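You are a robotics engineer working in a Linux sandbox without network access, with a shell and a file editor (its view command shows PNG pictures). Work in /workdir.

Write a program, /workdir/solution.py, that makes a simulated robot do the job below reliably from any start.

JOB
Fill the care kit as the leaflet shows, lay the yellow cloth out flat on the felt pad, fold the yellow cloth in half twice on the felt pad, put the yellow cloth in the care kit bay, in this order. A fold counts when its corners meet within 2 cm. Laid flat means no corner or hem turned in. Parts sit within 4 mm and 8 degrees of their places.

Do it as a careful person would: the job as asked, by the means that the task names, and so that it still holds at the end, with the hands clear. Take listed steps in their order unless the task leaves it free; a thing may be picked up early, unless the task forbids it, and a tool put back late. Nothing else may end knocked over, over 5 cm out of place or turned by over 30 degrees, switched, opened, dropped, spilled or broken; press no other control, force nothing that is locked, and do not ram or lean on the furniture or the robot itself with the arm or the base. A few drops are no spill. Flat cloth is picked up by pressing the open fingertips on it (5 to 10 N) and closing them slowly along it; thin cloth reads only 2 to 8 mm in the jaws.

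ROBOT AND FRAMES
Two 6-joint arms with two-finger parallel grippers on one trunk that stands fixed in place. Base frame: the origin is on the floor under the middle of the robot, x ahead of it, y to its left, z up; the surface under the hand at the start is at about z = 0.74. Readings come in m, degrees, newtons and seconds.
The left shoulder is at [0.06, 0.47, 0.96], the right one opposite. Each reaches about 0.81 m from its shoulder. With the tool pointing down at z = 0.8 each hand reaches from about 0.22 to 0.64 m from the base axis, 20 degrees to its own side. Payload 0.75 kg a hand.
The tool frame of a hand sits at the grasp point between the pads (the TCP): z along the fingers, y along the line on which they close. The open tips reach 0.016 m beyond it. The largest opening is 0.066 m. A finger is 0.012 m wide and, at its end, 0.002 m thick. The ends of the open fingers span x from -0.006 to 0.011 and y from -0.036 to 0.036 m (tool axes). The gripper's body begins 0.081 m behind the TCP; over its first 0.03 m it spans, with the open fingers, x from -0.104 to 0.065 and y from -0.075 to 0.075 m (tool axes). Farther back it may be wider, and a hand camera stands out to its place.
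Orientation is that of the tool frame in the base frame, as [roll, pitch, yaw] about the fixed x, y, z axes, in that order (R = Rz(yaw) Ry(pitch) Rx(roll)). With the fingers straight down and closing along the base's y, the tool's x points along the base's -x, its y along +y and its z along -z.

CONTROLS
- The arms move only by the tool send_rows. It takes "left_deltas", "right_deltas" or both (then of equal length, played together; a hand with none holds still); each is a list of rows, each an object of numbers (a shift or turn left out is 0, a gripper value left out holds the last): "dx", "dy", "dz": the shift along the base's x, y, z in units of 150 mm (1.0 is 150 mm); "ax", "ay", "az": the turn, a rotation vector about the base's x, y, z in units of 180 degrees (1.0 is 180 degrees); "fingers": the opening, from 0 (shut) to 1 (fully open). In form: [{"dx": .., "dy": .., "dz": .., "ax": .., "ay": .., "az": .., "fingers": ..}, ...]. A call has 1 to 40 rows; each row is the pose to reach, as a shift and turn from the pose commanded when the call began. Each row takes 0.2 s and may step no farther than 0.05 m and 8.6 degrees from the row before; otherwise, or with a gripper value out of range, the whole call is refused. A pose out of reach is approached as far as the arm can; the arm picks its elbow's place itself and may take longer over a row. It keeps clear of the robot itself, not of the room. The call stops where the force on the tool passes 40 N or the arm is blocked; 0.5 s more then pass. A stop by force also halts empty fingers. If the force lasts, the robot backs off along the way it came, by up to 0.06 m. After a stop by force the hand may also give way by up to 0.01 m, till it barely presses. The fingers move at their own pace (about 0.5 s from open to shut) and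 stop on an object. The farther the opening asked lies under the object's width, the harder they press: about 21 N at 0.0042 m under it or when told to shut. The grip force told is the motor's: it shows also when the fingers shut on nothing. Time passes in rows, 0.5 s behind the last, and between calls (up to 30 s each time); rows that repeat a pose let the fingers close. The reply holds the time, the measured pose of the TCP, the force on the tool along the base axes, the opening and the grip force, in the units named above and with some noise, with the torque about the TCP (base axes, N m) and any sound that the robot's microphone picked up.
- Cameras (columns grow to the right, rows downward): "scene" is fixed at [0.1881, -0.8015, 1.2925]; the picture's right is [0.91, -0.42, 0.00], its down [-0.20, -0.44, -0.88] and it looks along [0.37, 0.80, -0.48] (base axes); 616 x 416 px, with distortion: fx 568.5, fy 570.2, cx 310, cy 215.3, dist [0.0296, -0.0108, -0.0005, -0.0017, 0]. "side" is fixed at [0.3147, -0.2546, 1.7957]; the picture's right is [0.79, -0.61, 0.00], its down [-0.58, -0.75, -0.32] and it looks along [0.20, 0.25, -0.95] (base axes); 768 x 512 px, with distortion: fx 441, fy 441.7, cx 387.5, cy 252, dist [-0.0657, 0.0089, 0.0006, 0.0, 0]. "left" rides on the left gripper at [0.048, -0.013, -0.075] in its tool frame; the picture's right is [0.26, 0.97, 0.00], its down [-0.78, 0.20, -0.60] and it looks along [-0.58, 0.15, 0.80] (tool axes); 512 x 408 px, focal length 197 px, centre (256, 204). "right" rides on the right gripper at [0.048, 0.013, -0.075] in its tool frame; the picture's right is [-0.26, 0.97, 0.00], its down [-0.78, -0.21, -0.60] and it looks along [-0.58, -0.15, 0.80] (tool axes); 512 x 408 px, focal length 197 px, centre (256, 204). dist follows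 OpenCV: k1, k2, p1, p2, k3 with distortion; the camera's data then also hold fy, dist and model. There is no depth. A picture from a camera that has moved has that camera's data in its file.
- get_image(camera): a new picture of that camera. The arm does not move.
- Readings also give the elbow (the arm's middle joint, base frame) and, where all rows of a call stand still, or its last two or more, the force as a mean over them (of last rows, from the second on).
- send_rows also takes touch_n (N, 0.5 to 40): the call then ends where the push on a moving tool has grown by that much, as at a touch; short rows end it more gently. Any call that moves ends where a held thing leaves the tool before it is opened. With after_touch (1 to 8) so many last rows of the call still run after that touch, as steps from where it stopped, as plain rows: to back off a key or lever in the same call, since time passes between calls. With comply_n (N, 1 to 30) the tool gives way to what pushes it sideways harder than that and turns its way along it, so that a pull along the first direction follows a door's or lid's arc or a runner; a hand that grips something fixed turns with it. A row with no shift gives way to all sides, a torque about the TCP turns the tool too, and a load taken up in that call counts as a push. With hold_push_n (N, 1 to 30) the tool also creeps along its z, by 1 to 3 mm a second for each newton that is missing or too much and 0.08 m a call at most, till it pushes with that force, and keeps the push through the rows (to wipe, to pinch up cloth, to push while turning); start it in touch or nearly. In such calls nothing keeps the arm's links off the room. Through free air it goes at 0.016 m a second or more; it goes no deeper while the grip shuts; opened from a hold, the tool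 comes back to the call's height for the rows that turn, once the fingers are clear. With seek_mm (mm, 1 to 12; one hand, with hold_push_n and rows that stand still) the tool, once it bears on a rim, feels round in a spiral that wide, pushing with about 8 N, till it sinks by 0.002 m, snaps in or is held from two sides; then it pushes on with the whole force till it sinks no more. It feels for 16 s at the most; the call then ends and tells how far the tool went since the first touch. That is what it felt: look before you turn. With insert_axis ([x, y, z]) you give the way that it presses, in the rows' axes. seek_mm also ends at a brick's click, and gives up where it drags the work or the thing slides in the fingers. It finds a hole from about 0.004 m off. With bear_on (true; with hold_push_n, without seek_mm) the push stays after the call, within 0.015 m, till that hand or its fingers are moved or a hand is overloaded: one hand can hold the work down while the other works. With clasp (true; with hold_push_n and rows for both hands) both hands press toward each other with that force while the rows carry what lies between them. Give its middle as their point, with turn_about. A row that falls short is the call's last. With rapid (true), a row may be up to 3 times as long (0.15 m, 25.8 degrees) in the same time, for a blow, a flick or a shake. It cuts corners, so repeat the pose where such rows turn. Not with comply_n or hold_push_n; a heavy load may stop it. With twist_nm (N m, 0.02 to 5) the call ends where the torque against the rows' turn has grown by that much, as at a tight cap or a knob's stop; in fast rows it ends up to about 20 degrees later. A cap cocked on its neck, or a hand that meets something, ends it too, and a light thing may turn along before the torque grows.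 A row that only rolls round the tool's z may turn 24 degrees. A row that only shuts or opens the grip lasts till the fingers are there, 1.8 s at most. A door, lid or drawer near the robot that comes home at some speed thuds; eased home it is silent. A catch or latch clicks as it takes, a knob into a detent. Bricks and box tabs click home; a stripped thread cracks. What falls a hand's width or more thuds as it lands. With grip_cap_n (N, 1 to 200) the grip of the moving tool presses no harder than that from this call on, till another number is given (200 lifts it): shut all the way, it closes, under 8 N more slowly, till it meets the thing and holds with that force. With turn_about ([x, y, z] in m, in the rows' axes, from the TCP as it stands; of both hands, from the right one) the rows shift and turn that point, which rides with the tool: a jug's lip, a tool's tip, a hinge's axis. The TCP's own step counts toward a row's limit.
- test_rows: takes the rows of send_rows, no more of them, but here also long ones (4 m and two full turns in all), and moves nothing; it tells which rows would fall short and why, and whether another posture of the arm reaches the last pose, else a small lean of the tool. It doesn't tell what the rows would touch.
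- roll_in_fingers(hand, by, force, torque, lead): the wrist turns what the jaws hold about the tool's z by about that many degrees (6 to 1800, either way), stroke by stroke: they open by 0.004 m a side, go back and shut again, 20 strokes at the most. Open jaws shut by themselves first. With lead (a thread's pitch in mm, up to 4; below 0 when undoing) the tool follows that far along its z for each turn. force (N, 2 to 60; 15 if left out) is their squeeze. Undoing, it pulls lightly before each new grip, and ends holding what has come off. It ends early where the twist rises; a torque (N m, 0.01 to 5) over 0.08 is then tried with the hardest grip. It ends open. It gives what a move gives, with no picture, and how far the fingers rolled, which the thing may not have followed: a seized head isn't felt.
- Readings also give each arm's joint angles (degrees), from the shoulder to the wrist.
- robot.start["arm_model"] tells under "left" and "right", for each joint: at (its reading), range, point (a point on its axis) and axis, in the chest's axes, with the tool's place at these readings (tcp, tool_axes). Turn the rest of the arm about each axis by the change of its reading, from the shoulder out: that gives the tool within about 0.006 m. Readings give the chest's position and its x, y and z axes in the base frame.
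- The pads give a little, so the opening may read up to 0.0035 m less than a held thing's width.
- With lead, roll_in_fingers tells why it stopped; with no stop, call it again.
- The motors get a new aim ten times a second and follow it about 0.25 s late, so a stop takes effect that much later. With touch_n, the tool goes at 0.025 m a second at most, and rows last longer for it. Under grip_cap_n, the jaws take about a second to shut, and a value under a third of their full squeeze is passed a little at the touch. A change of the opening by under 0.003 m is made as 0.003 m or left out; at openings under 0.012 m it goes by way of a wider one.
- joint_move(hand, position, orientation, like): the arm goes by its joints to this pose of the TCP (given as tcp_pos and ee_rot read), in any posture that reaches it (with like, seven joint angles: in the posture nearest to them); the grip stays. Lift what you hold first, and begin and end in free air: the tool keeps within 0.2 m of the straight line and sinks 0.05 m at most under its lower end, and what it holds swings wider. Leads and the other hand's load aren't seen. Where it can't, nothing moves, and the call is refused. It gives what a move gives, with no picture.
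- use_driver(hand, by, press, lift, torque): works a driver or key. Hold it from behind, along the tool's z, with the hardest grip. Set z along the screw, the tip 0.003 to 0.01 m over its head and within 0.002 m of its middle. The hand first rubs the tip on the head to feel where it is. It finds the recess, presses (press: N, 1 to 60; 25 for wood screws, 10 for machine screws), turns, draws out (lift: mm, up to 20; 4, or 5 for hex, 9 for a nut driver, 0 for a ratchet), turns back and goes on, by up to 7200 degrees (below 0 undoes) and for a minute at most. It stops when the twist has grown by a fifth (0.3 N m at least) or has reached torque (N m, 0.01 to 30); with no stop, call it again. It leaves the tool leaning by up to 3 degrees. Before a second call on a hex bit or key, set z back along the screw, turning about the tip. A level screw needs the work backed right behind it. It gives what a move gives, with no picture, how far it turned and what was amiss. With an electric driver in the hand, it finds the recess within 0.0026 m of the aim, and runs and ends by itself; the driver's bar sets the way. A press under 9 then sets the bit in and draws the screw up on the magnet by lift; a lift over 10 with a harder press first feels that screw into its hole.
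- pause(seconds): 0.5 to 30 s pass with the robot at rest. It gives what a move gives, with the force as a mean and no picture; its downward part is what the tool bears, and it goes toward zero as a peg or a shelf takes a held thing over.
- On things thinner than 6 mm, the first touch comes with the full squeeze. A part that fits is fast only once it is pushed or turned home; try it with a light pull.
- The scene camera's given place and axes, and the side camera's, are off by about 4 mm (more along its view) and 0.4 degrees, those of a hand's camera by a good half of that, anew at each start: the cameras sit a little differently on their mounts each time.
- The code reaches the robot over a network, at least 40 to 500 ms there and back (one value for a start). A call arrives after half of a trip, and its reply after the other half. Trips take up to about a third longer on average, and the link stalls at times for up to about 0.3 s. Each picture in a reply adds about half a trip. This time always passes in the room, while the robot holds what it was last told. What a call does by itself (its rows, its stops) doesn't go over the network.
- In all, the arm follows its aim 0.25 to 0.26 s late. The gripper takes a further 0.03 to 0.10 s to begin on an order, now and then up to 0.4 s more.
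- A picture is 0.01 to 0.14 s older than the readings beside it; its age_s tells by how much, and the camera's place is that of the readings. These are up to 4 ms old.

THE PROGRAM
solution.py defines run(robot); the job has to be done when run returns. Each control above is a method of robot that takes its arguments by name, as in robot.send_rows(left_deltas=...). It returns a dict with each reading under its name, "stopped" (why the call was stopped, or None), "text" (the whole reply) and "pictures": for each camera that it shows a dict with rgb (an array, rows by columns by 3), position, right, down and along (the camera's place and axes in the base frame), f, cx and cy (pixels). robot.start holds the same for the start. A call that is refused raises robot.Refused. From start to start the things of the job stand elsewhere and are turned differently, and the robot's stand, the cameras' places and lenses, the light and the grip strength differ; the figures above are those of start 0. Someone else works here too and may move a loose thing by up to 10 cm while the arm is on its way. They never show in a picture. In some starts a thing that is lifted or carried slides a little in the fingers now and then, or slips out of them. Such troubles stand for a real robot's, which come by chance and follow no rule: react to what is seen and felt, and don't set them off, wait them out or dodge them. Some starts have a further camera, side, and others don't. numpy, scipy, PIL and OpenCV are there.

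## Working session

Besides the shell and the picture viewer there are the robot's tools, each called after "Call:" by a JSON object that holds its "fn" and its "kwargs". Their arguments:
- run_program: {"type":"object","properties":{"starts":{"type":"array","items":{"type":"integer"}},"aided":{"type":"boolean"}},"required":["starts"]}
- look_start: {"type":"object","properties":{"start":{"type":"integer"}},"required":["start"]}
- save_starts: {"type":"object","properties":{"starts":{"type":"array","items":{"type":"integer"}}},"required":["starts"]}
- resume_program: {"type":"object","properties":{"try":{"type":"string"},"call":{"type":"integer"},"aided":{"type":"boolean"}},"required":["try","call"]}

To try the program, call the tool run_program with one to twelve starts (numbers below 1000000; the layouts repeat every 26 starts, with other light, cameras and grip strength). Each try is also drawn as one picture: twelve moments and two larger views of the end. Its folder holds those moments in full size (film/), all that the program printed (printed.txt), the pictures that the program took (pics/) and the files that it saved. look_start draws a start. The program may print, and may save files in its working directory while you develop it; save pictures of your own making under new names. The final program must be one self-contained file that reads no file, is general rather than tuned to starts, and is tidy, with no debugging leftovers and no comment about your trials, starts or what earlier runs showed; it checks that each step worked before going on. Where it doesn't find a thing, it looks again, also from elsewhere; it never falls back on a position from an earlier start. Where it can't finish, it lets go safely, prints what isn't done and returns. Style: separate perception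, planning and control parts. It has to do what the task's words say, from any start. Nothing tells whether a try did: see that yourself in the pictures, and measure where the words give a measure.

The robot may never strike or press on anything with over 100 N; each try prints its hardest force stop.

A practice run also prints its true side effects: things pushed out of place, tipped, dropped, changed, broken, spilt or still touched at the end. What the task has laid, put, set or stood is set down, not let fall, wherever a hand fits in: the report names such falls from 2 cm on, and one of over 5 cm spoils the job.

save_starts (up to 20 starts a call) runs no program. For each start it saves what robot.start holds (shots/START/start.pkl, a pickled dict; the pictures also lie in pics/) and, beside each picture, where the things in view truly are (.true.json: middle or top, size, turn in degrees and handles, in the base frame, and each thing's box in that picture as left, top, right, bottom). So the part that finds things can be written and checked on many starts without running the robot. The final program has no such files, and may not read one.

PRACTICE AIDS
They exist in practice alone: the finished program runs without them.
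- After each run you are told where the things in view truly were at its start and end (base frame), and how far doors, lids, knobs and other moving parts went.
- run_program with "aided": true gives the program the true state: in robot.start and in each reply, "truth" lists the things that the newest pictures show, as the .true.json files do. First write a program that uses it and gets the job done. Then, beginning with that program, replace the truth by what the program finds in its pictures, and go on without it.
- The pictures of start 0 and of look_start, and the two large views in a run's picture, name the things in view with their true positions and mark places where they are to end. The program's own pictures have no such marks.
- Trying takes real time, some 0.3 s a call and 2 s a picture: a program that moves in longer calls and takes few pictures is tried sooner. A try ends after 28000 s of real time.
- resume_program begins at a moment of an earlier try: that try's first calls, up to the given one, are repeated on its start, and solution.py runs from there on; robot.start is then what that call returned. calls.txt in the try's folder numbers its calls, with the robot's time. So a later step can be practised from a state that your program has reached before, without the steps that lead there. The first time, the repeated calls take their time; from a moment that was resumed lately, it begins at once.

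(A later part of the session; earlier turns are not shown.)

Call:
{"fn": "run_program", "kwargs": {"starts": [130,131,132,133,135,136,138,141,142,143,146,148], "aided": true}}

```text
start 130: the program ran to its end; ended at 773 s after 428 calls; force stops 0; side effects: ck cloth is still touched; picture: runs/148_start130/film.png
truly, at the start (base frame, m): care kit tray middle [0.501, -0.112, 0.753], turned -95.0 degrees; small oil bottle middle [0.746, -0.207, 0.783], turned -114.0 degrees; beeswax tin middle [0.707, -0.355, 0.752], turned -89.0 degrees; round wax dauber middle [0.672, -0.287, 0.776], turned -94.0 degrees; cork rubbing block middle [0.628, -0.389, 0.756], turned -110.0 degrees; cream filler stick middle [0.456, -0.35, 0.774], turned -77.0 degrees; orange filler stick middle [0.485, -0.291, 0.774], turned -77.0 degrees; red filler stick middle [0.496, -0.34, 0.774], turned -77.0 degrees; black filler stick middle [0.444, -0.301, 0.774], turned -77.0 degrees; yellow cloth middle [0.54, 0.24, 0.763], its own corners [[0.505, 0.229, 0.744], [0.56, 0.159, 0.744], [0.48, 0.21, 0.769], [0.612, 0.332, 0.748]], 20% lying open; felt pad top [0.555, 0.215, 0.743], turned -90.0 degrees; care kit bay top [0.448, -0.107, 0.746], turned -95.0 degrees; wax stick block middle [0.47, -0.32, 0.749], turned -77.0 degrees
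truly, at the end (base frame, m): care kit tray middle [0.501, -0.112, 0.753], turned -95.0 degrees; small oil bottle middle [0.622, -0.062, 0.795], turned -80.0 degrees; beeswax tin middle [0.617, -0.121, 0.769], turned -68.0 degrees; round wax dauber middle [0.611, -0.183, 0.788], turned -86.0 degrees; cork rubbing block middle [0.56, -0.175, 0.768], turned -95.0 degrees; cream filler stick middle [0.576, -0.045, 0.78], turned -5.0 degrees; orange filler stick middle [0.574, -0.071, 0.78], turned -95.0 degrees; red filler stick middle [0.57, -0.099, 0.78], turned -94.0 degrees; black filler stick middle [0.568, -0.126, 0.78], turned -95.0 degrees; yellow cloth middle [0.346, 0.197, 0.799], its own corners [[0.369, 0.248, 0.741], [0.316, 0.054, 0.741], [0.288, 0.168, 0.742], [0.36, 0.318, 0.866]], 29% lying open; felt pad top [0.555, 0.215, 0.743], turned -90.0 degrees; care kit bay top [0.447, -0.108, 0.746], turned -95.0 degrees
missing [] stage None False
time up
real 1668 sim 773.1 calls 428 pics 103

start 131: the program ran to its end; ended at 713 s after 443 calls; force stops 0; side effects: none; picture: runs/148_start131/film.png
truly, at the start (base frame, m): care kit tray middle [0.507, -0.142, 0.753], turned -90.0 degrees; small oil bottle middle [0.735, -0.321, 0.783], turned -107.0 degrees; beeswax tin middle [0.681, -0.426, 0.752], turned -116.0 degrees; round wax dauber middle [0.59, -0.329, 0.776], turned -96.0 degrees; cork rubbing block middle [0.611, -0.442, 0.756], turned -103.0 degrees; cream filler stick middle [0.459, -0.397, 0.774], turned -86.0 degrees; orange filler stick middle [0.497, -0.344, 0.774], turned -86.0 degrees; red filler stick middle [0.501, -0.394, 0.774], turned -86.0 degrees; black filler stick middle [0.455, -0.347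, 0.774], turned -86.0 degrees; yellow cloth middle [0.539, 0.19, 0.763], its own corners [[0.505, 0.179, 0.744], [0.56, 0.109, 0.744], [0.48, 0.16, 0.769], [0.612, 0.282, 0.748]], 20% lying open; felt pad top [0.555, 0.165, 0.743], turned -90.0 degrees; care kit bay top [0.453, -0.143, 0.746], turned -90.0 degrees; wax stick block middle [0.478, -0.37, 0.749], turned -86.0 degrees
truly, at the end (base frame, m): care kit tray middle [0.507, -0.142, 0.753], turned -90.0 degrees; small oil bottle middle [0.622, -0.08, 0.795], turned -94.0 degrees; beeswax tin middle [0.622, -0.141, 0.769], turned -92.0 degrees; round wax dauber middle [0.623, -0.202, 0.788], turned -77.0 degrees; cork rubbing block middle [0.572, -0.199, 0.768], turned -90.0 degrees; cream filler stick middle [0.575, -0.068, 0.78], turned -179.0 degrees; orange filler stick middle [0.575, -0.095, 0.78], turned -90.0 degrees; red filler stick middle [0.575, -0.122, 0.78], turned -89.0 degrees; black filler stick middle [0.574, -0.15, 0.78], turned -90.0 degrees; yellow cloth middle [0.438, 0.146, 0.744], its own corners [[0.305, 0.281, 0.741], [0.564, 0.265, 0.744], [0.572, 0.006, 0.744], [0.303, 0.011, 0.747]], 98% lying open; felt pad top [0.555, 0.165, 0.743], turned -90.0 degrees; care kit bay top [0.453, -0.143, 0.746], turned -90.0 degrees; wax stick block middle [0.476, -0.37, 0.749], turned -86.0 degrees
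missing [] stage None False
time up
real 1754 sim 712.7 calls 443 pics 103

start 132: the program ran to its end; ended at 657 s after 409 calls; force stops 1, the hardest at 40 N; side effects: none; picture: runs/148_start132/film.png
truly, at the start (base frame, m): care kit tray middle [0.493, -0.066, 0.753], turned -86.0 degrees; small oil bottle middle [0.761, -0.21, 0.783], turned -106.0 degrees; beeswax tin middle [0.686, -0.246, 0.752], turned -94.0 degrees; round wax dauber middle [0.613, -0.239, 0.776], turned -73.0 degrees; cork rubbing block middle [0.578, -0.328, 0.756], turned -51.0 degrees; cream filler stick middle [0.425, -0.289, 0.774], turned -64.0 degrees; orange filler stick middle [0.44, -0.225, 0.774], turned -64.0 degrees; red filler stick middle [0.462, -0.27, 0.774], turned -64.0 degrees; black filler stick middle [0.403, -0.244, 0.774], turned -64.0 degrees; yellow cloth middle [0.54, 0.29, 0.763], its own corners [[0.505, 0.279, 0.744], [0.56, 0.209, 0.744], [0.48, 0.26, 0.769], [0.612, 0.382, 0.748]], 20% lying open; felt pad top [0.555, 0.265, 0.743], turned -90.0 degrees; care kit bay top [0.439, -0.07, 0.746], turned -86.0 degrees; orange pocket tape middle [0.248, -1.06, 0.753], turned -90.0 degrees; blue marking crayon middle [0.31, -1.07, 0.748], turned -90.0 degrees
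truly, at the end (base frame, m): care kit tray middle [0.493, -0.066, 0.753], turned -86.0 degrees; small oil bottle middle [0.605, 0.005, 0.795], turned -101.0 degrees; beeswax tin middle [0.608, -0.057, 0.769], turned -88.0 degrees; round wax dauber middle [0.612, -0.118, 0.788], turned -61.0 degrees; cork rubbing block middle [0.56, -0.118, 0.768], turned -86.0 degrees; cream filler stick middle [0.555, 0.012, 0.78], turned -86.0 degrees; orange filler stick middle [0.557, -0.016, 0.78], turned 4.0 degrees; red filler stick middle [0.56, -0.042, 0.78], turned 4.0 degrees; black filler stick middle [0.561, -0.068, 0.78], turned -176.0 degrees; yellow cloth middle [0.402, 0.249, 0.744], its own corners [[0.52, 0.092, 0.744], [0.251, 0.128, 0.741], [0.284, 0.402, 0.745], [0.555, 0.362, 0.746]], 99% lying open; felt pad top [0.555, 0.265, 0.743], turned -90.0 degrees; care kit bay top [0.439, -0.07, 0.746], turned -86.0 degrees; wax stick block middle [0.43, -0.259, 0.749], turned -63.0 degrees
missing [] stage None False
time up
real 1661 sim 657.0 calls 409 pics 99

start 133: the program ran to its end; ended at 857 s after 521 calls; force stops 0; side effects: ck cloth is still touched; picture: runs/148_start133/film.png
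truly, at the start (base frame, m): care kit tray middle [0.575, 0.036, 0.753], turned -89.0 degrees; small oil bottle middle [0.692, -0.1, 0.783], turned -89.0 degrees; beeswax tin middle [0.664, -0.165, 0.752], turned -72.0 degrees; round wax dauber middle [0.494, -0.097, 0.776], turned -114.0 degrees; cork rubbing block middle [0.558, -0.234, 0.756], turned -62.0 degrees; cream filler stick middle [0.345, -0.166, 0.774], turned -97.0 degrees; orange filler stick middle [0.392, -0.121, 0.774], turned -97.0 degrees; red filler stick middle [0.387, -0.171, 0.774], turned -97.0 degrees; black filler stick middle [0.351, -0.116, 0.774], turned -97.0 degrees; yellow cloth middle [0.54, 0.39, 0.763], its own corners [[0.505, 0.379, 0.744], [0.56, 0.309, 0.744], [0.48, 0.36, 0.769], [0.612, 0.482, 0.748]], 20% lying open; care kit bay top [0.521, 0.035, 0.746], turned -89.0 degrees; blue marking crayon middle [0.31, -0.97, 0.748], turned -90.0 degrees; orange pocket tape middle [0.248, -0.96, 0.753], turned -90.0 degrees; red pocket level middle [0.36, -1.01, 0.755], turned -90.0 degrees; yellow zigzag rule middle [0.415, -1.01, 0.751], turned -90.0 degrees; wax stick block middle [0.369, -0.143, 0.749], turned -97.0 degrees
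truly, at the end (base frame, m): care kit tray middle [0.556, 0.04, 0.753], turned -88.0 degrees; small oil bottle middle [0.669, 0.107, 0.795], turned -29.0 degrees; beeswax tin middle [0.67, 0.046, 0.769], turned 18.0 degrees; round wax dauber middle [0.673, -0.015, 0.788], turned -76.0 degrees; cork rubbing block middle [0.62, -0.013, 0.768], turned -88.0 degrees; cream filler stick middle [0.621, 0.117, 0.78], turned -88.0 degrees; orange filler stick middle [0.622, 0.09, 0.78], turned -89.0 degrees; red filler stick middle [0.623, 0.063, 0.78], turned -88.0 degrees; black filler stick middle [0.624, 0.036, 0.78], turned -88.0 degrees; yellow cloth middle [0.341, 0.215, 0.793], its own corners [[0.373, 0.238, 0.741], [0.351, 0.077, 0.751], [0.277, 0.139, 0.741], [0.385, 0.309, 0.875]], 28% lying open; felt pad top [0.555, 0.365, 0.743], turned -90.0 degrees; care kit bay top [0.502, 0.038, 0.746], turned -88.0 degrees; wax stick block middle [0.368, -0.143, 0.749], turned -97.0 degrees
missing [] stage None False
time up
real 1663 sim 857.1 calls 521 pics 121

start 135: the program ran to its end; ended at 839 s after 488 calls; force stops 0; side effects: none; picture: runs/148_start135/film.png
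truly, at the start (base frame, m): care kit tray middle [0.518, -0.095, 0.753], turned -93.0 degrees; small oil bottle middle [0.682, -0.248, 0.783], turned -70.0 degrees; beeswax tin middle [0.628, -0.343, 0.752], turned -80.0 degrees; round wax dauber middle [0.541, -0.276, 0.776], turned -91.0 degrees; cork rubbing block middle [0.523, -0.351, 0.756], turned -86.0 degrees; cream filler stick middle [0.42, -0.332, 0.774], turned -96.0 degrees; orange filler stick middle [0.466, -0.286, 0.774], turned -96.0 degrees; red filler stick middle [0.461, -0.336, 0.774], turned -96.0 degrees; black filler stick middle [0.425, -0.282, 0.774], turned -96.0 degrees; yellow cloth middle [0.54, 0.24, 0.763], its own corners [[0.505, 0.229, 0.744], [0.56, 0.159, 0.744], [0.48, 0.21, 0.769], [0.612, 0.332, 0.748]], 20% lying open; felt pad top [0.555, 0.215, 0.743], turned -90.0 degrees; care kit bay top [0.464, -0.092, 0.746], turned -93.0 degrees; wax stick block middle [0.443, -0.309, 0.749], turned -96.0 degrees
truly, at the end (base frame, m): care kit tray middle [0.517, -0.095, 0.753], turned -93.0 degrees; small oil bottle middle [0.635, -0.039, 0.795], turned -80.0 degrees; beeswax tin middle [0.632, -0.1, 0.769], turned -91.0 degrees; round wax dauber middle [0.63, -0.161, 0.788], turned -66.0 degrees; cork rubbing block middle [0.579, -0.155, 0.768], turned -93.0 degrees; cream filler stick middle [0.589, -0.025, 0.78], turned -93.0 degrees; orange filler stick middle [0.587, -0.051, 0.78], turned -1.0 degrees; red filler stick middle [0.587, -0.078, 0.78], turned -92.0 degrees; black filler stick middle [0.585, -0.105, 0.78], turned -93.0 degrees; yellow cloth middle [0.461, -0.088, 0.752], its own corners [[0.396, -0.152, 0.76], [0.396, -0.146, 0.765], [0.382, -0.132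, 0.747], [0.381, -0.136, 0.751]], 27% lying open; felt pad top [0.555, 0.215, 0.743], turned -90.0 degrees; care kit bay top [0.463, -0.093, 0.746], turned -93.0 degrees; wax stick block middle [0.441, -0.31, 0.749], turned -96.0 degrees
missing [] stage 2 True
time up
real 1979 sim 838.9 calls 488 pics 122

start 136: the program ran to its end; ended at 698 s after 406 calls; force stops 0; side effects: ck cloth is still touched; picture: runs/148_start136/film.png
truly, at the start (base frame, m): care kit tray middle [0.545, -0.155, 0.753], turned -90.0 degrees; small oil bottle middle [0.753, -0.284, 0.783], turned -113.0 degrees; beeswax tin middle [0.691, -0.365, 0.752], turned -61.0 degrees; round wax dauber middle [0.595, -0.332, 0.776], turned -106.0 degrees; cork rubbing block middle [0.56, -0.396, 0.756], turned -77.0 degrees; cream filler stick middle [0.454, -0.367, 0.774], turned -66.0 degrees; orange filler stick middle [0.472, -0.304, 0.774], turned -66.0 degrees; red filler stick middle [0.492, -0.35, 0.774], turned -66.0 degrees; black filler stick middle [0.433, -0.321, 0.774], turned -66.0 degrees; yellow cloth middle [0.54, 0.19, 0.763], its own corners [[0.505, 0.179, 0.744], [0.56, 0.109, 0.744], [0.48, 0.16, 0.769], [0.612, 0.282, 0.748]], 20% lying open; felt pad top [0.555, 0.165, 0.743], turned -90.0 degrees; care kit bay top [0.491, -0.154, 0.746], turned -90.0 degrees
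truly, at the end (base frame, m): care kit tray middle [0.544, -0.155, 0.753], turned -90.0 degrees; small oil bottle middle [0.66, -0.093, 0.795], turned -97.0 degrees; beeswax tin middle [0.659, -0.154, 0.769], turned -81.0 degrees; round wax dauber middle [0.66, -0.216, 0.788], turned -124.0 degrees; cork rubbing block middle [0.607, -0.211, 0.768], turned -90.0 degrees; cream filler stick middle [0.613, -0.081, 0.78], turned 180.0 degrees; orange filler stick middle [0.613, -0.108, 0.78], turned 1.0 degrees; red filler stick middle [0.612, -0.137, 0.78], turned 89.0 degrees; black filler stick middle [0.612, -0.162, 0.78], turned 0.0 degrees; yellow cloth middle [0.357, 0.111, 0.758], its own corners [[0.419, 0.012, 0.762], [0.436, 0.098, 0.753], [0.379, 0.269, 0.741], [0.337, 0.022, 0.784]], 29% lying open; felt pad top [0.555, 0.165, 0.743], turned -90.0 degrees; care kit bay top [0.49, -0.155, 0.746], turned -90.0 degrees; wax stick block middle [0.459, -0.338, 0.749], turned -66.0 degrees; leaflet middle [0.842, 0.069, 0.873], turned -91.0 degrees
missing [] stage None False
time up
real 1673 sim 697.7 calls 406 pics 95

start 138: the program ran to its end; ended at 901 s after 510 calls; force stops 2, the hardest at 40 N; side effects: none; picture: runs/148_start138/film.png
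truly, at the start (base frame, m): care kit tray middle [0.501, -0.068, 0.753], turned -88.0 degrees; small oil bottle middle [0.675, -0.223, 0.783], turned -107.0 degrees; beeswax tin middle [0.674, -0.323, 0.752], turned -101.0 degrees; round wax dauber middle [0.491, -0.203, 0.776], turned -105.0 degrees; cork rubbing block middle [0.581, -0.309, 0.756], turned -119.0 degrees; cream filler stick middle [0.392, -0.267, 0.774], turned -87.0 degrees; orange filler stick middle [0.432, -0.215, 0.774], turned -87.0 degrees; red filler stick middle [0.434, -0.265, 0.774], turned -87.0 degrees; black filler stick middle [0.39, -0.217, 0.774], turned -87.0 degrees; yellow cloth middle [0.54, 0.29, 0.763], its own corners [[0.505, 0.279, 0.744], [0.56, 0.209, 0.744], [0.48, 0.26, 0.769], [0.612, 0.382, 0.748]], 20% lying open; felt pad top [0.555, 0.265, 0.743], turned -90.0 degrees; care kit bay top [0.447, -0.07, 0.746], turned -88.0 degrees; orange pocket tape middle [0.248, -1.06, 0.753], turned -90.0 degrees; blue marking crayon middle [0.31, -1.07, 0.748], turned -90.0 degrees
truly, at the end (base frame, m): care kit tray middle [0.499, -0.069, 0.753], turned -89.0 degrees; small oil bottle middle [0.613, -0.005, 0.795], turned -57.0 degrees; beeswax tin middle [0.615, -0.064, 0.769], turned -46.0 degrees; round wax dauber middle [0.616, -0.126, 0.788], turned -66.0 degrees; cork rubbing block middle [0.565, -0.124, 0.768], turned -89.0 degrees; cream filler stick middle [0.567, 0.008, 0.78], turned -89.0 degrees; orange filler stick middle [0.565, -0.021, 0.78], turned 1.0 degrees; red filler stick middle [0.568, -0.046, 0.78], turned -89.0 degrees; black filler stick middle [0.568, -0.074, 0.78], turned -89.0 degrees; yellow cloth middle [0.444, -0.061, 0.752], its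 own corners [[0.384, -0.119, 0.747], [0.39, -0.12, 0.758], [0.379, -0.127, 0.754], [0.377, -0.129, 0.75]], 26% lying open; felt pad top [0.555, 0.265, 0.743], turned -90.0 degrees; care kit bay top [0.445, -0.07, 0.746], turned -89.0 degrees; wax stick block middle [0.411, -0.241, 0.749], turned -88.0 degrees
missing [] stage 2 True
time up
real 1946 sim 900.9 calls 510 pics 129

start 141: the program ran to its end; ended at 764 s after 380 calls; force stops 0; side effects: none; picture: runs/148_start141/film.png
truly, at the start (base frame, m): care kit tray middle [0.507, -0.124, 0.753], turned -88.0 degrees; small oil bottle middle [0.729, -0.256, 0.783], turned -68.0 degrees; beeswax tin middle [0.698, -0.339, 0.752], turned -65.0 degrees; round wax dauber middle [0.627, -0.285, 0.776], turned -69.0 degrees; cork rubbing block middle [0.563, -0.384, 0.756], turned -99.0 degrees; cream filler stick middle [0.447, -0.338, 0.774], turned -111.0 degrees; orange filler stick middle [0.504, -0.306, 0.774], turned -111.0 degrees; red filler stick middle [0.486, -0.353, 0.774], turned -111.0 degrees; black filler stick middle [0.464, -0.291, 0.774], turned -111.0 degrees; yellow cloth middle [0.54, 0.24, 0.763], its own corners [[0.505, 0.229, 0.744], [0.56, 0.159, 0.744], [0.48, 0.21, 0.769], [0.612, 0.332, 0.748]], 20% lying open; felt pad top [0.555, 0.215, 0.743], turned -90.0 degrees; care kit bay top [0.453, -0.126, 0.746], turned -88.0 degrees; orange pocket tape middle [0.248, -1.11, 0.753], turned -90.0 degrees; blue marking crayon middle [0.31, -1.12, 0.748], turned -90.0 degrees
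truly, at the end (base frame, m): care kit tray middle [0.507, -0.124, 0.753], turned -89.0 degrees; small oil bottle middle [0.621, -0.06, 0.795], turned -57.0 degrees; beeswax tin middle [0.623, -0.119, 0.769], turned -37.0 degrees; round wax dauber middle [0.624, -0.182, 0.788], turned -53.0 degrees; cork rubbing block middle [0.573, -0.179, 0.768], turned -88.0 degrees; cream filler stick middle [0.573, -0.049, 0.78], turned -179.0 degrees; orange filler stick middle [0.574, -0.076, 0.78], turned -88.0 degrees; red filler stick middle [0.575, -0.103, 0.78], turned -89.0 degrees; black filler stick middle [0.576, -0.13, 0.78], turned 2.0 degrees; yellow cloth middle [0.439, 0.162, 0.744], its own corners [[0.569, 0.023, 0.754], [0.575, 0.289, 0.744], [0.302, 0.3, 0.746], [0.305, 0.026, 0.743]], 98% lying open; felt pad top [0.555, 0.215, 0.743], turned -90.0 degrees; care kit bay top [0.453, -0.126, 0.746], turned -89.0 degrees; wax stick block middle [0.473, -0.323, 0.749], turned -111.0 degrees
missing [] stage None False
time up
real 1738 sim 763.5 calls 380 pics 94

start 142: the program ran to its end; ended at 626 s after 316 calls; force stops 0; side effects: ck cloth is still touched; picture: runs/148_start142/film.png
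truly, at the start (base frame, m): care kit tray middle [0.557, -0.109, 0.753], turned -94.0 degrees; small oil bottle middle [0.772, -0.219, 0.783], turned -116.0 degrees; beeswax tin middle [0.733, -0.329, 0.752], turned -115.0 degrees; round wax dauber middle [0.597, -0.283, 0.776], turned -95.0 degrees; cork rubbing block middle [0.602, -0.34, 0.756], turned -79.0 degrees; cream filler stick middle [0.413, -0.336, 0.774], turned -93.0 degrees; orange filler stick middle [0.458, -0.288, 0.774], turned -93.0 degrees; red filler stick middle [0.455, -0.338, 0.774], turned -93.0 degrees; black filler stick middle [0.416, -0.286, 0.774], turned -93.0 degrees; yellow cloth middle [0.54, 0.24, 0.763], its own corners [[0.505, 0.229, 0.744], [0.56, 0.159, 0.744], [0.48, 0.21, 0.769], [0.612, 0.332, 0.748]], 20% lying open; felt pad top [0.555, 0.215, 0.743], turned -90.0 degrees; care kit bay top [0.503, -0.105, 0.746], turned -94.0 degrees; wax stick block middle [0.435, -0.312, 0.749], turned -93.0 degrees
truly, at the end (base frame, m): care kit tray middle [0.557, -0.109, 0.753], turned -94.0 degrees; small oil bottle middle [0.772, -0.219, 0.783], turned -116.0 degrees; beeswax tin middle [0.733, -0.329, 0.752], turned -115.0 degrees; round wax dauber middle [0.597, -0.283, 0.776], turned -95.0 degrees; cork rubbing block middle [0.602, -0.34, 0.756], turned -79.0 degrees; cream filler stick middle [0.413, -0.336, 0.774], turned -93.0 degrees; orange filler stick middle [0.458, -0.288, 0.774], turned -93.0 degrees; red filler stick middle [0.455, -0.338, 0.774], turned -93.0 degrees; black filler stick middle [0.416, -0.286, 0.774], turned -93.0 degrees; yellow cloth middle [0.456, 0.173, 0.764], its own corners [[0.503, 0.133, 0.744], [0.389, 0.176, 0.782], [0.325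, 0.124, 0.768], [0.467, 0.3, 0.811]], 37% lying open; felt pad top [0.555, 0.215, 0.743], turned -90.0 degrees; care kit bay top [0.503, -0.105, 0.746], turned -94.0 degrees; wax stick block middle [0.435, -0.312, 0.749], turned -93.0 degrees; leaflet middle [0.85, 0.046, 0.873], turned -93.0 degrees
missing False stage None False
time up
real 1763 sim 626.2 calls 316 pics 57

start 143: the program ran to its end; ended at 563 s after 284 calls; force stops 0; side effects: none; picture: runs/148_start143/film.png
truly, at the start (base frame, m): care kit tray middle [0.561, -0.123, 0.753], turned -91.0 degrees; small oil bottle middle [0.792, -0.271, 0.783], turned -71.0 degrees; beeswax tin middle [0.707, -0.3, 0.752], turned -73.0 degrees; round wax dauber middle [0.603, -0.283, 0.776], turned -112.0 degrees; cork rubbing block middle [0.562, -0.363, 0.756], turned -119.0 degrees; cream filler stick middle [0.415, -0.337, 0.774], turned -74.0 degrees; orange filler stick middle [0.441, -0.277, 0.774], turned -74.0 degrees; red filler stick middle [0.455, -0.325, 0.774], turned -74.0 degrees; black filler stick middle [0.401, -0.289, 0.774], turned -74.0 degrees; yellow cloth middle [0.59, 0.24, 0.763], its own corners [[0.555, 0.229, 0.744], [0.61, 0.159, 0.744], [0.53, 0.21, 0.769], [0.662, 0.332, 0.748]], 20% lying open; felt pad top [0.605, 0.215, 0.743], turned -90.0 degrees; care kit bay top [0.507, -0.122, 0.746], turned -91.0 degrees; orange pocket tape middle [0.298, -1.11, 0.753], turned -90.0 degrees
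truly, at the end (base frame, m): care kit tray middle [0.561, -0.123, 0.753], turned -91.0 degrees; small oil bottle middle [0.792, -0.271, 0.783], turned -71.0 degrees; beeswax tin middle [0.707, -0.3, 0.752], turned -73.0 degrees; round wax dauber middle [0.603, -0.283, 0.776], turned -112.0 degrees; cork rubbing block middle [0.562, -0.363, 0.756], turned -119.0 degrees; cream filler stick middle [0.415, -0.337, 0.774], turned -74.0 degrees; orange filler stick middle [0.441, -0.277, 0.774], turned -74.0 degrees; red filler stick middle [0.455, -0.325, 0.774], turned -74.0 degrees; black filler stick middle [0.401, -0.289, 0.774], turned -74.0 degrees; yellow cloth middle [0.464, 0.144, 0.747], its own corners [[0.602, 0.007, 0.741], [0.335, 0.027, 0.741], [0.337, 0.289, 0.747], [0.537, 0.258, 0.745]], 77% lying open; felt pad top [0.605, 0.215, 0.743], turned -90.0 degrees; care kit bay top [0.507, -0.122, 0.746], turned -91.0 degrees; wax stick block middle [0.428, -0.307, 0.749], turned -74.0 degrees
missing False stage None False
time up
real 1681 sim 563.3 calls 284 pics 51

start 146: the program ran to its end; ended at 524 s after 266 calls; force stops 0; side effects: ck cloth is still touched; picture: runs/148_start146/film.png
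truly, at the start (base frame, m): care kit tray middle [0.515, -0.061, 0.753], turned -85.0 degrees; small oil bottle middle [0.727, -0.144, 0.783], turned -94.0 degrees; beeswax tin middle [0.652, -0.327, 0.752], turned -58.0 degrees; round wax dauber middle [0.558, -0.222, 0.776], turned -66.0 degrees; cork rubbing block middle [0.557, -0.338, 0.756], turned -73.0 degrees; cream filler stick middle [0.39, -0.269, 0.774], turned -114.0 degrees; orange filler stick middle [0.448, -0.24, 0.774], turned -114.0 degrees; red filler stick middle [0.428, -0.286, 0.774], turned -114.0 degrees; black filler stick middle [0.41, -0.223, 0.774], turned -114.0 degrees; yellow cloth middle [0.539, 0.29, 0.763], its own corners [[0.505, 0.279, 0.744], [0.56, 0.209, 0.744], [0.48, 0.26, 0.769], [0.612, 0.382, 0.748]], 20% lying open; felt pad top [0.555, 0.265, 0.743], turned -90.0 degrees; care kit bay top [0.461, -0.066, 0.746], turned -85.0 degrees; wax stick block middle [0.419, -0.255, 0.749], turned -114.0 degrees
truly, at the end (base frame, m): care kit tray middle [0.515, -0.061, 0.753], turned -85.0 degrees; small oil bottle middle [0.727, -0.144, 0.783], turned -94.0 degrees; beeswax tin middle [0.652, -0.327, 0.752], turned -58.0 degrees; round wax dauber middle [0.558, -0.222, 0.776], turned -66.0 degrees; cork rubbing block middle [0.557, -0.338, 0.756], turned -73.0 degrees; cream filler stick middle [0.39, -0.269, 0.774], turned -114.0 degrees; orange filler stick middle [0.448, -0.24, 0.774], turned -114.0 degrees; red filler stick middle [0.428, -0.286, 0.774], turned -114.0 degrees; black filler stick middle [0.41, -0.223, 0.774], turned -114.0 degrees; yellow cloth middle [0.491, 0.187, 0.763], its own corners [[0.566, 0.102, 0.751], [0.449, 0.267, 0.744], [0.347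, 0.213, 0.744], [0.511, 0.114, 0.744]], 39% lying open; felt pad top [0.555, 0.265, 0.743], turned -90.0 degrees; care kit bay top [0.461, -0.066, 0.746], turned -85.0 degrees; wax stick block middle [0.419, -0.255, 0.749], turned -114.0 degrees; leaflet middle [0.852, 0.117, 0.873], turned -88.0 degrees
missing False stage None False
time up
real 1670 sim 523.9 calls 266 pics 48

start 148: the program ran to its end; ended at 601 s after 336 calls; force stops 1, the hardest at 50 N; side effects: ck cloth is still touched; picture: runs/148_start148/film.png
truly, at the start (base frame, m): care kit tray middle [0.472, -0.047, 0.753], turned -95.0 degrees; small oil bottle middle [0.695, -0.164, 0.783], turned -60.0 degrees; beeswax tin middle [0.711, -0.31, 0.752], turned -94.0 degrees; round wax dauber middle [0.688, -0.091, 0.776], turned -100.0 degrees; cork rubbing block middle [0.559, -0.27, 0.756], turned -55.0 degrees; cream filler stick middle [0.381, -0.264, 0.774], turned -115.0 degrees; orange filler stick middle [0.44, -0.236, 0.774], turned -115.0 degrees; red filler stick middle [0.419, -0.281, 0.774], turned -115.0 degrees; black filler stick middle [0.402, -0.218, 0.774], turned -115.0 degrees; yellow cloth middle [0.54, 0.29, 0.763], its own corners [[0.505, 0.279, 0.744], [0.56, 0.209, 0.744], [0.48, 0.26, 0.769], [0.612, 0.382, 0.748]], 20% lying open; felt pad top [0.555, 0.265, 0.743], turned -90.0 degrees; care kit bay top [0.419, -0.042, 0.746], turned -95.0 degrees
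truly, at the end (base frame, m): care kit tray middle [0.472, -0.047, 0.753], turned -95.0 degrees; small oil bottle middle [0.695, -0.164, 0.783], turned -60.0 degrees; beeswax tin middle [0.711, -0.31, 0.752], turned -94.0 degrees; round wax dauber middle [0.688, -0.091, 0.776], turned -100.0 degrees; cork rubbing block middle [0.559, -0.27, 0.756], turned -55.0 degrees; cream filler stick middle [0.381, -0.264, 0.774], turned -115.0 degrees; orange filler stick middle [0.44, -0.236, 0.774], turned -115.0 degrees; red filler stick middle [0.419, -0.281, 0.774], turned -115.0 degrees; black filler stick middle [0.402, -0.218, 0.774], turned -115.0 degrees; yellow cloth middle [0.339, 0.337, 0.747], its own corners [[0.473, 0.449, 0.744], [0.457, 0.193, 0.744], [0.191, 0.227, 0.741], [0.229, 0.422, 0.746]], 85% lying open; felt pad top [0.555, 0.265, 0.743], turned -90.0 degrees; care kit bay top [0.419, -0.042, 0.746], turned -95.0 degrees; wax stick block middle [0.411, -0.25, 0.749], turned -115.0 degrees
missing False stage None False
time up
real 1697 sim 600.5 calls 336 pics 61
```

```bash
cd /workdir; R=$(ls runs | tail -1 | cut -c1-3); python dev/cs.py $R | cut -c1-900; grep -H FILLED runs/${R}_*/log.txt | cut -c10-; grep -h -c MISHAP runs/${R}_*/log.txt | tr '\n' ' '
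```

```text
== 130 FILLED 540.0 <0.20> 349:lo inf ins 362:apex T 381:nb T !the cloth is out of reach <0.53 119,173,302> 411:lo 0.6 hem 426:apex TIME (0.29, 
== 131 FILLED 396.4 <0.20> 292:lo 0.8 hem 306:apex T 326:nb T 346:flat <0.98> 362:mend rub <0.91> 375:mend <0.99> 388:mend <0.99> 401:mend <0.99> 429:flat TIME (0.98, 
== 132 FILLED 386.1 <0.20> 287:lo 1.1 ins FORCE !stopped (right hand): the force on the <0.30 62,95,247> 311:lo 0.5 hem 324:apex T 346:nb T 365:flat <0.93> 383:mend <0.98> 399:slide TIME (0.99, 
== 133 FILLED 791.3 <0.20> 505:lo 0.9 hem 519:apex TIME (0.28, 
== 135 FILLED 416.8 <0.20> 281:lo 0.7 hem 295:apex T 315:nb F 335:flat <0.88> 351:mend <0.94> 364:slide <0.96> 376:fold_once <0.50 9,11,276> 428:fold_again <0.27 7,15,23> 463:stow <0.27 6,8,28> DONE 837.1 ( TIME (0.27, 
== 136 FILLED 433.8 <0.20> 302:lo 0.6 hem 317:apex T 337:nb T !the cloth is out of reach <0.43 81,175,272> 370:lo 2.0 ins 385:apex F 404:nb TIME (0.29, 
== 138 FILLED 455.0 <0.20> 296:lo 1.2 hem 310:apex T 331:nb T 352:flat <0.97> 370:slide <0.97> 384:fold_once <0.51 5,20,279> 447:fold_again <0.26 6,7,23> 482:stow <0.26 5,12,18> DONE 899.1 ( TIME (0.26, 
== 141 FILLED 462.2 <0.20> 272:lo 0.9 hem 286:apex T 305:nb T 324:flat <0.97> 339:mend rub <0.81> 366:flat TIME (0.98, 
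== 142 <0.21> 42:lo 1.0 hem 57:apex T 76:nb T 96:flat <0.98> 111:mend rub <0.87> 125:mend <0.99> 138:mend <0.99> 152:mend <0.99> 181:flat <0.98> 197:mend rub <0.86> 210:mend <0.99> 223:mend <0.99> 236:mend <0.99> 259:lo 0.6 hem 273:apex F 294:nb T 314:flat TIME (0.38, 
== 143 <0.20> 50:lo 0.6 hem 65:apex T 86:nb T 105:flat <0.88> 124:mend <0.86> 137:mend rub <0.78> 164:flat <0.89> 183:mend <0.87> 196:mend rub <0.77> 216:lo inf ins 230:apex T 249:nb T 270:flat TIME (0.77, 
== 146 <0.21> 40:lo 1.0 hem 55:apex T 76:nb T 96:flat <0.94> 114:mend <0.96> 127:mend rub <0.84> 155:flat <0.86> 171:mend 171:slide <0.93> 185:mend rub <0.80> 210:lo 0.4 hem 224:apex F 243:nb F 264:flat TIME (0.39, 
== 148 <0.20> 41:lo 0.3 hem 56:apex T 76:nb T 95:flat <0.88> 111:mend <0.85> 125:mend rub <0.73> 151:flat <0.94> 167:mend rub <0.71> 187:lo 0.7 N 2.6 ins 203:apex T 223:nb T 244:flat <0.87> 259:mend 259:slide <0.88> 273:mend rub FORCE <0.87> 287:mend <0.89> 300:mend <0.89> 313:mend <0.89> 334:lo TIME (0.85, 
start130/log.txt:FILLED 540.0 []
start131/log.txt:FILLED 396.4 []
start132/log.txt:FILLED 386.1 []
start133/log.txt:FILLED 791.3 []
start135/log.txt:FILLED 416.8 []
start136/log.txt:FILLED 433.8 []
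start138/log.txt:FILLED 455.0 []
start141/log.txt:FILLED 462.2 []
2 0 1 1 0 1 1 0 0 0 0 0 
```

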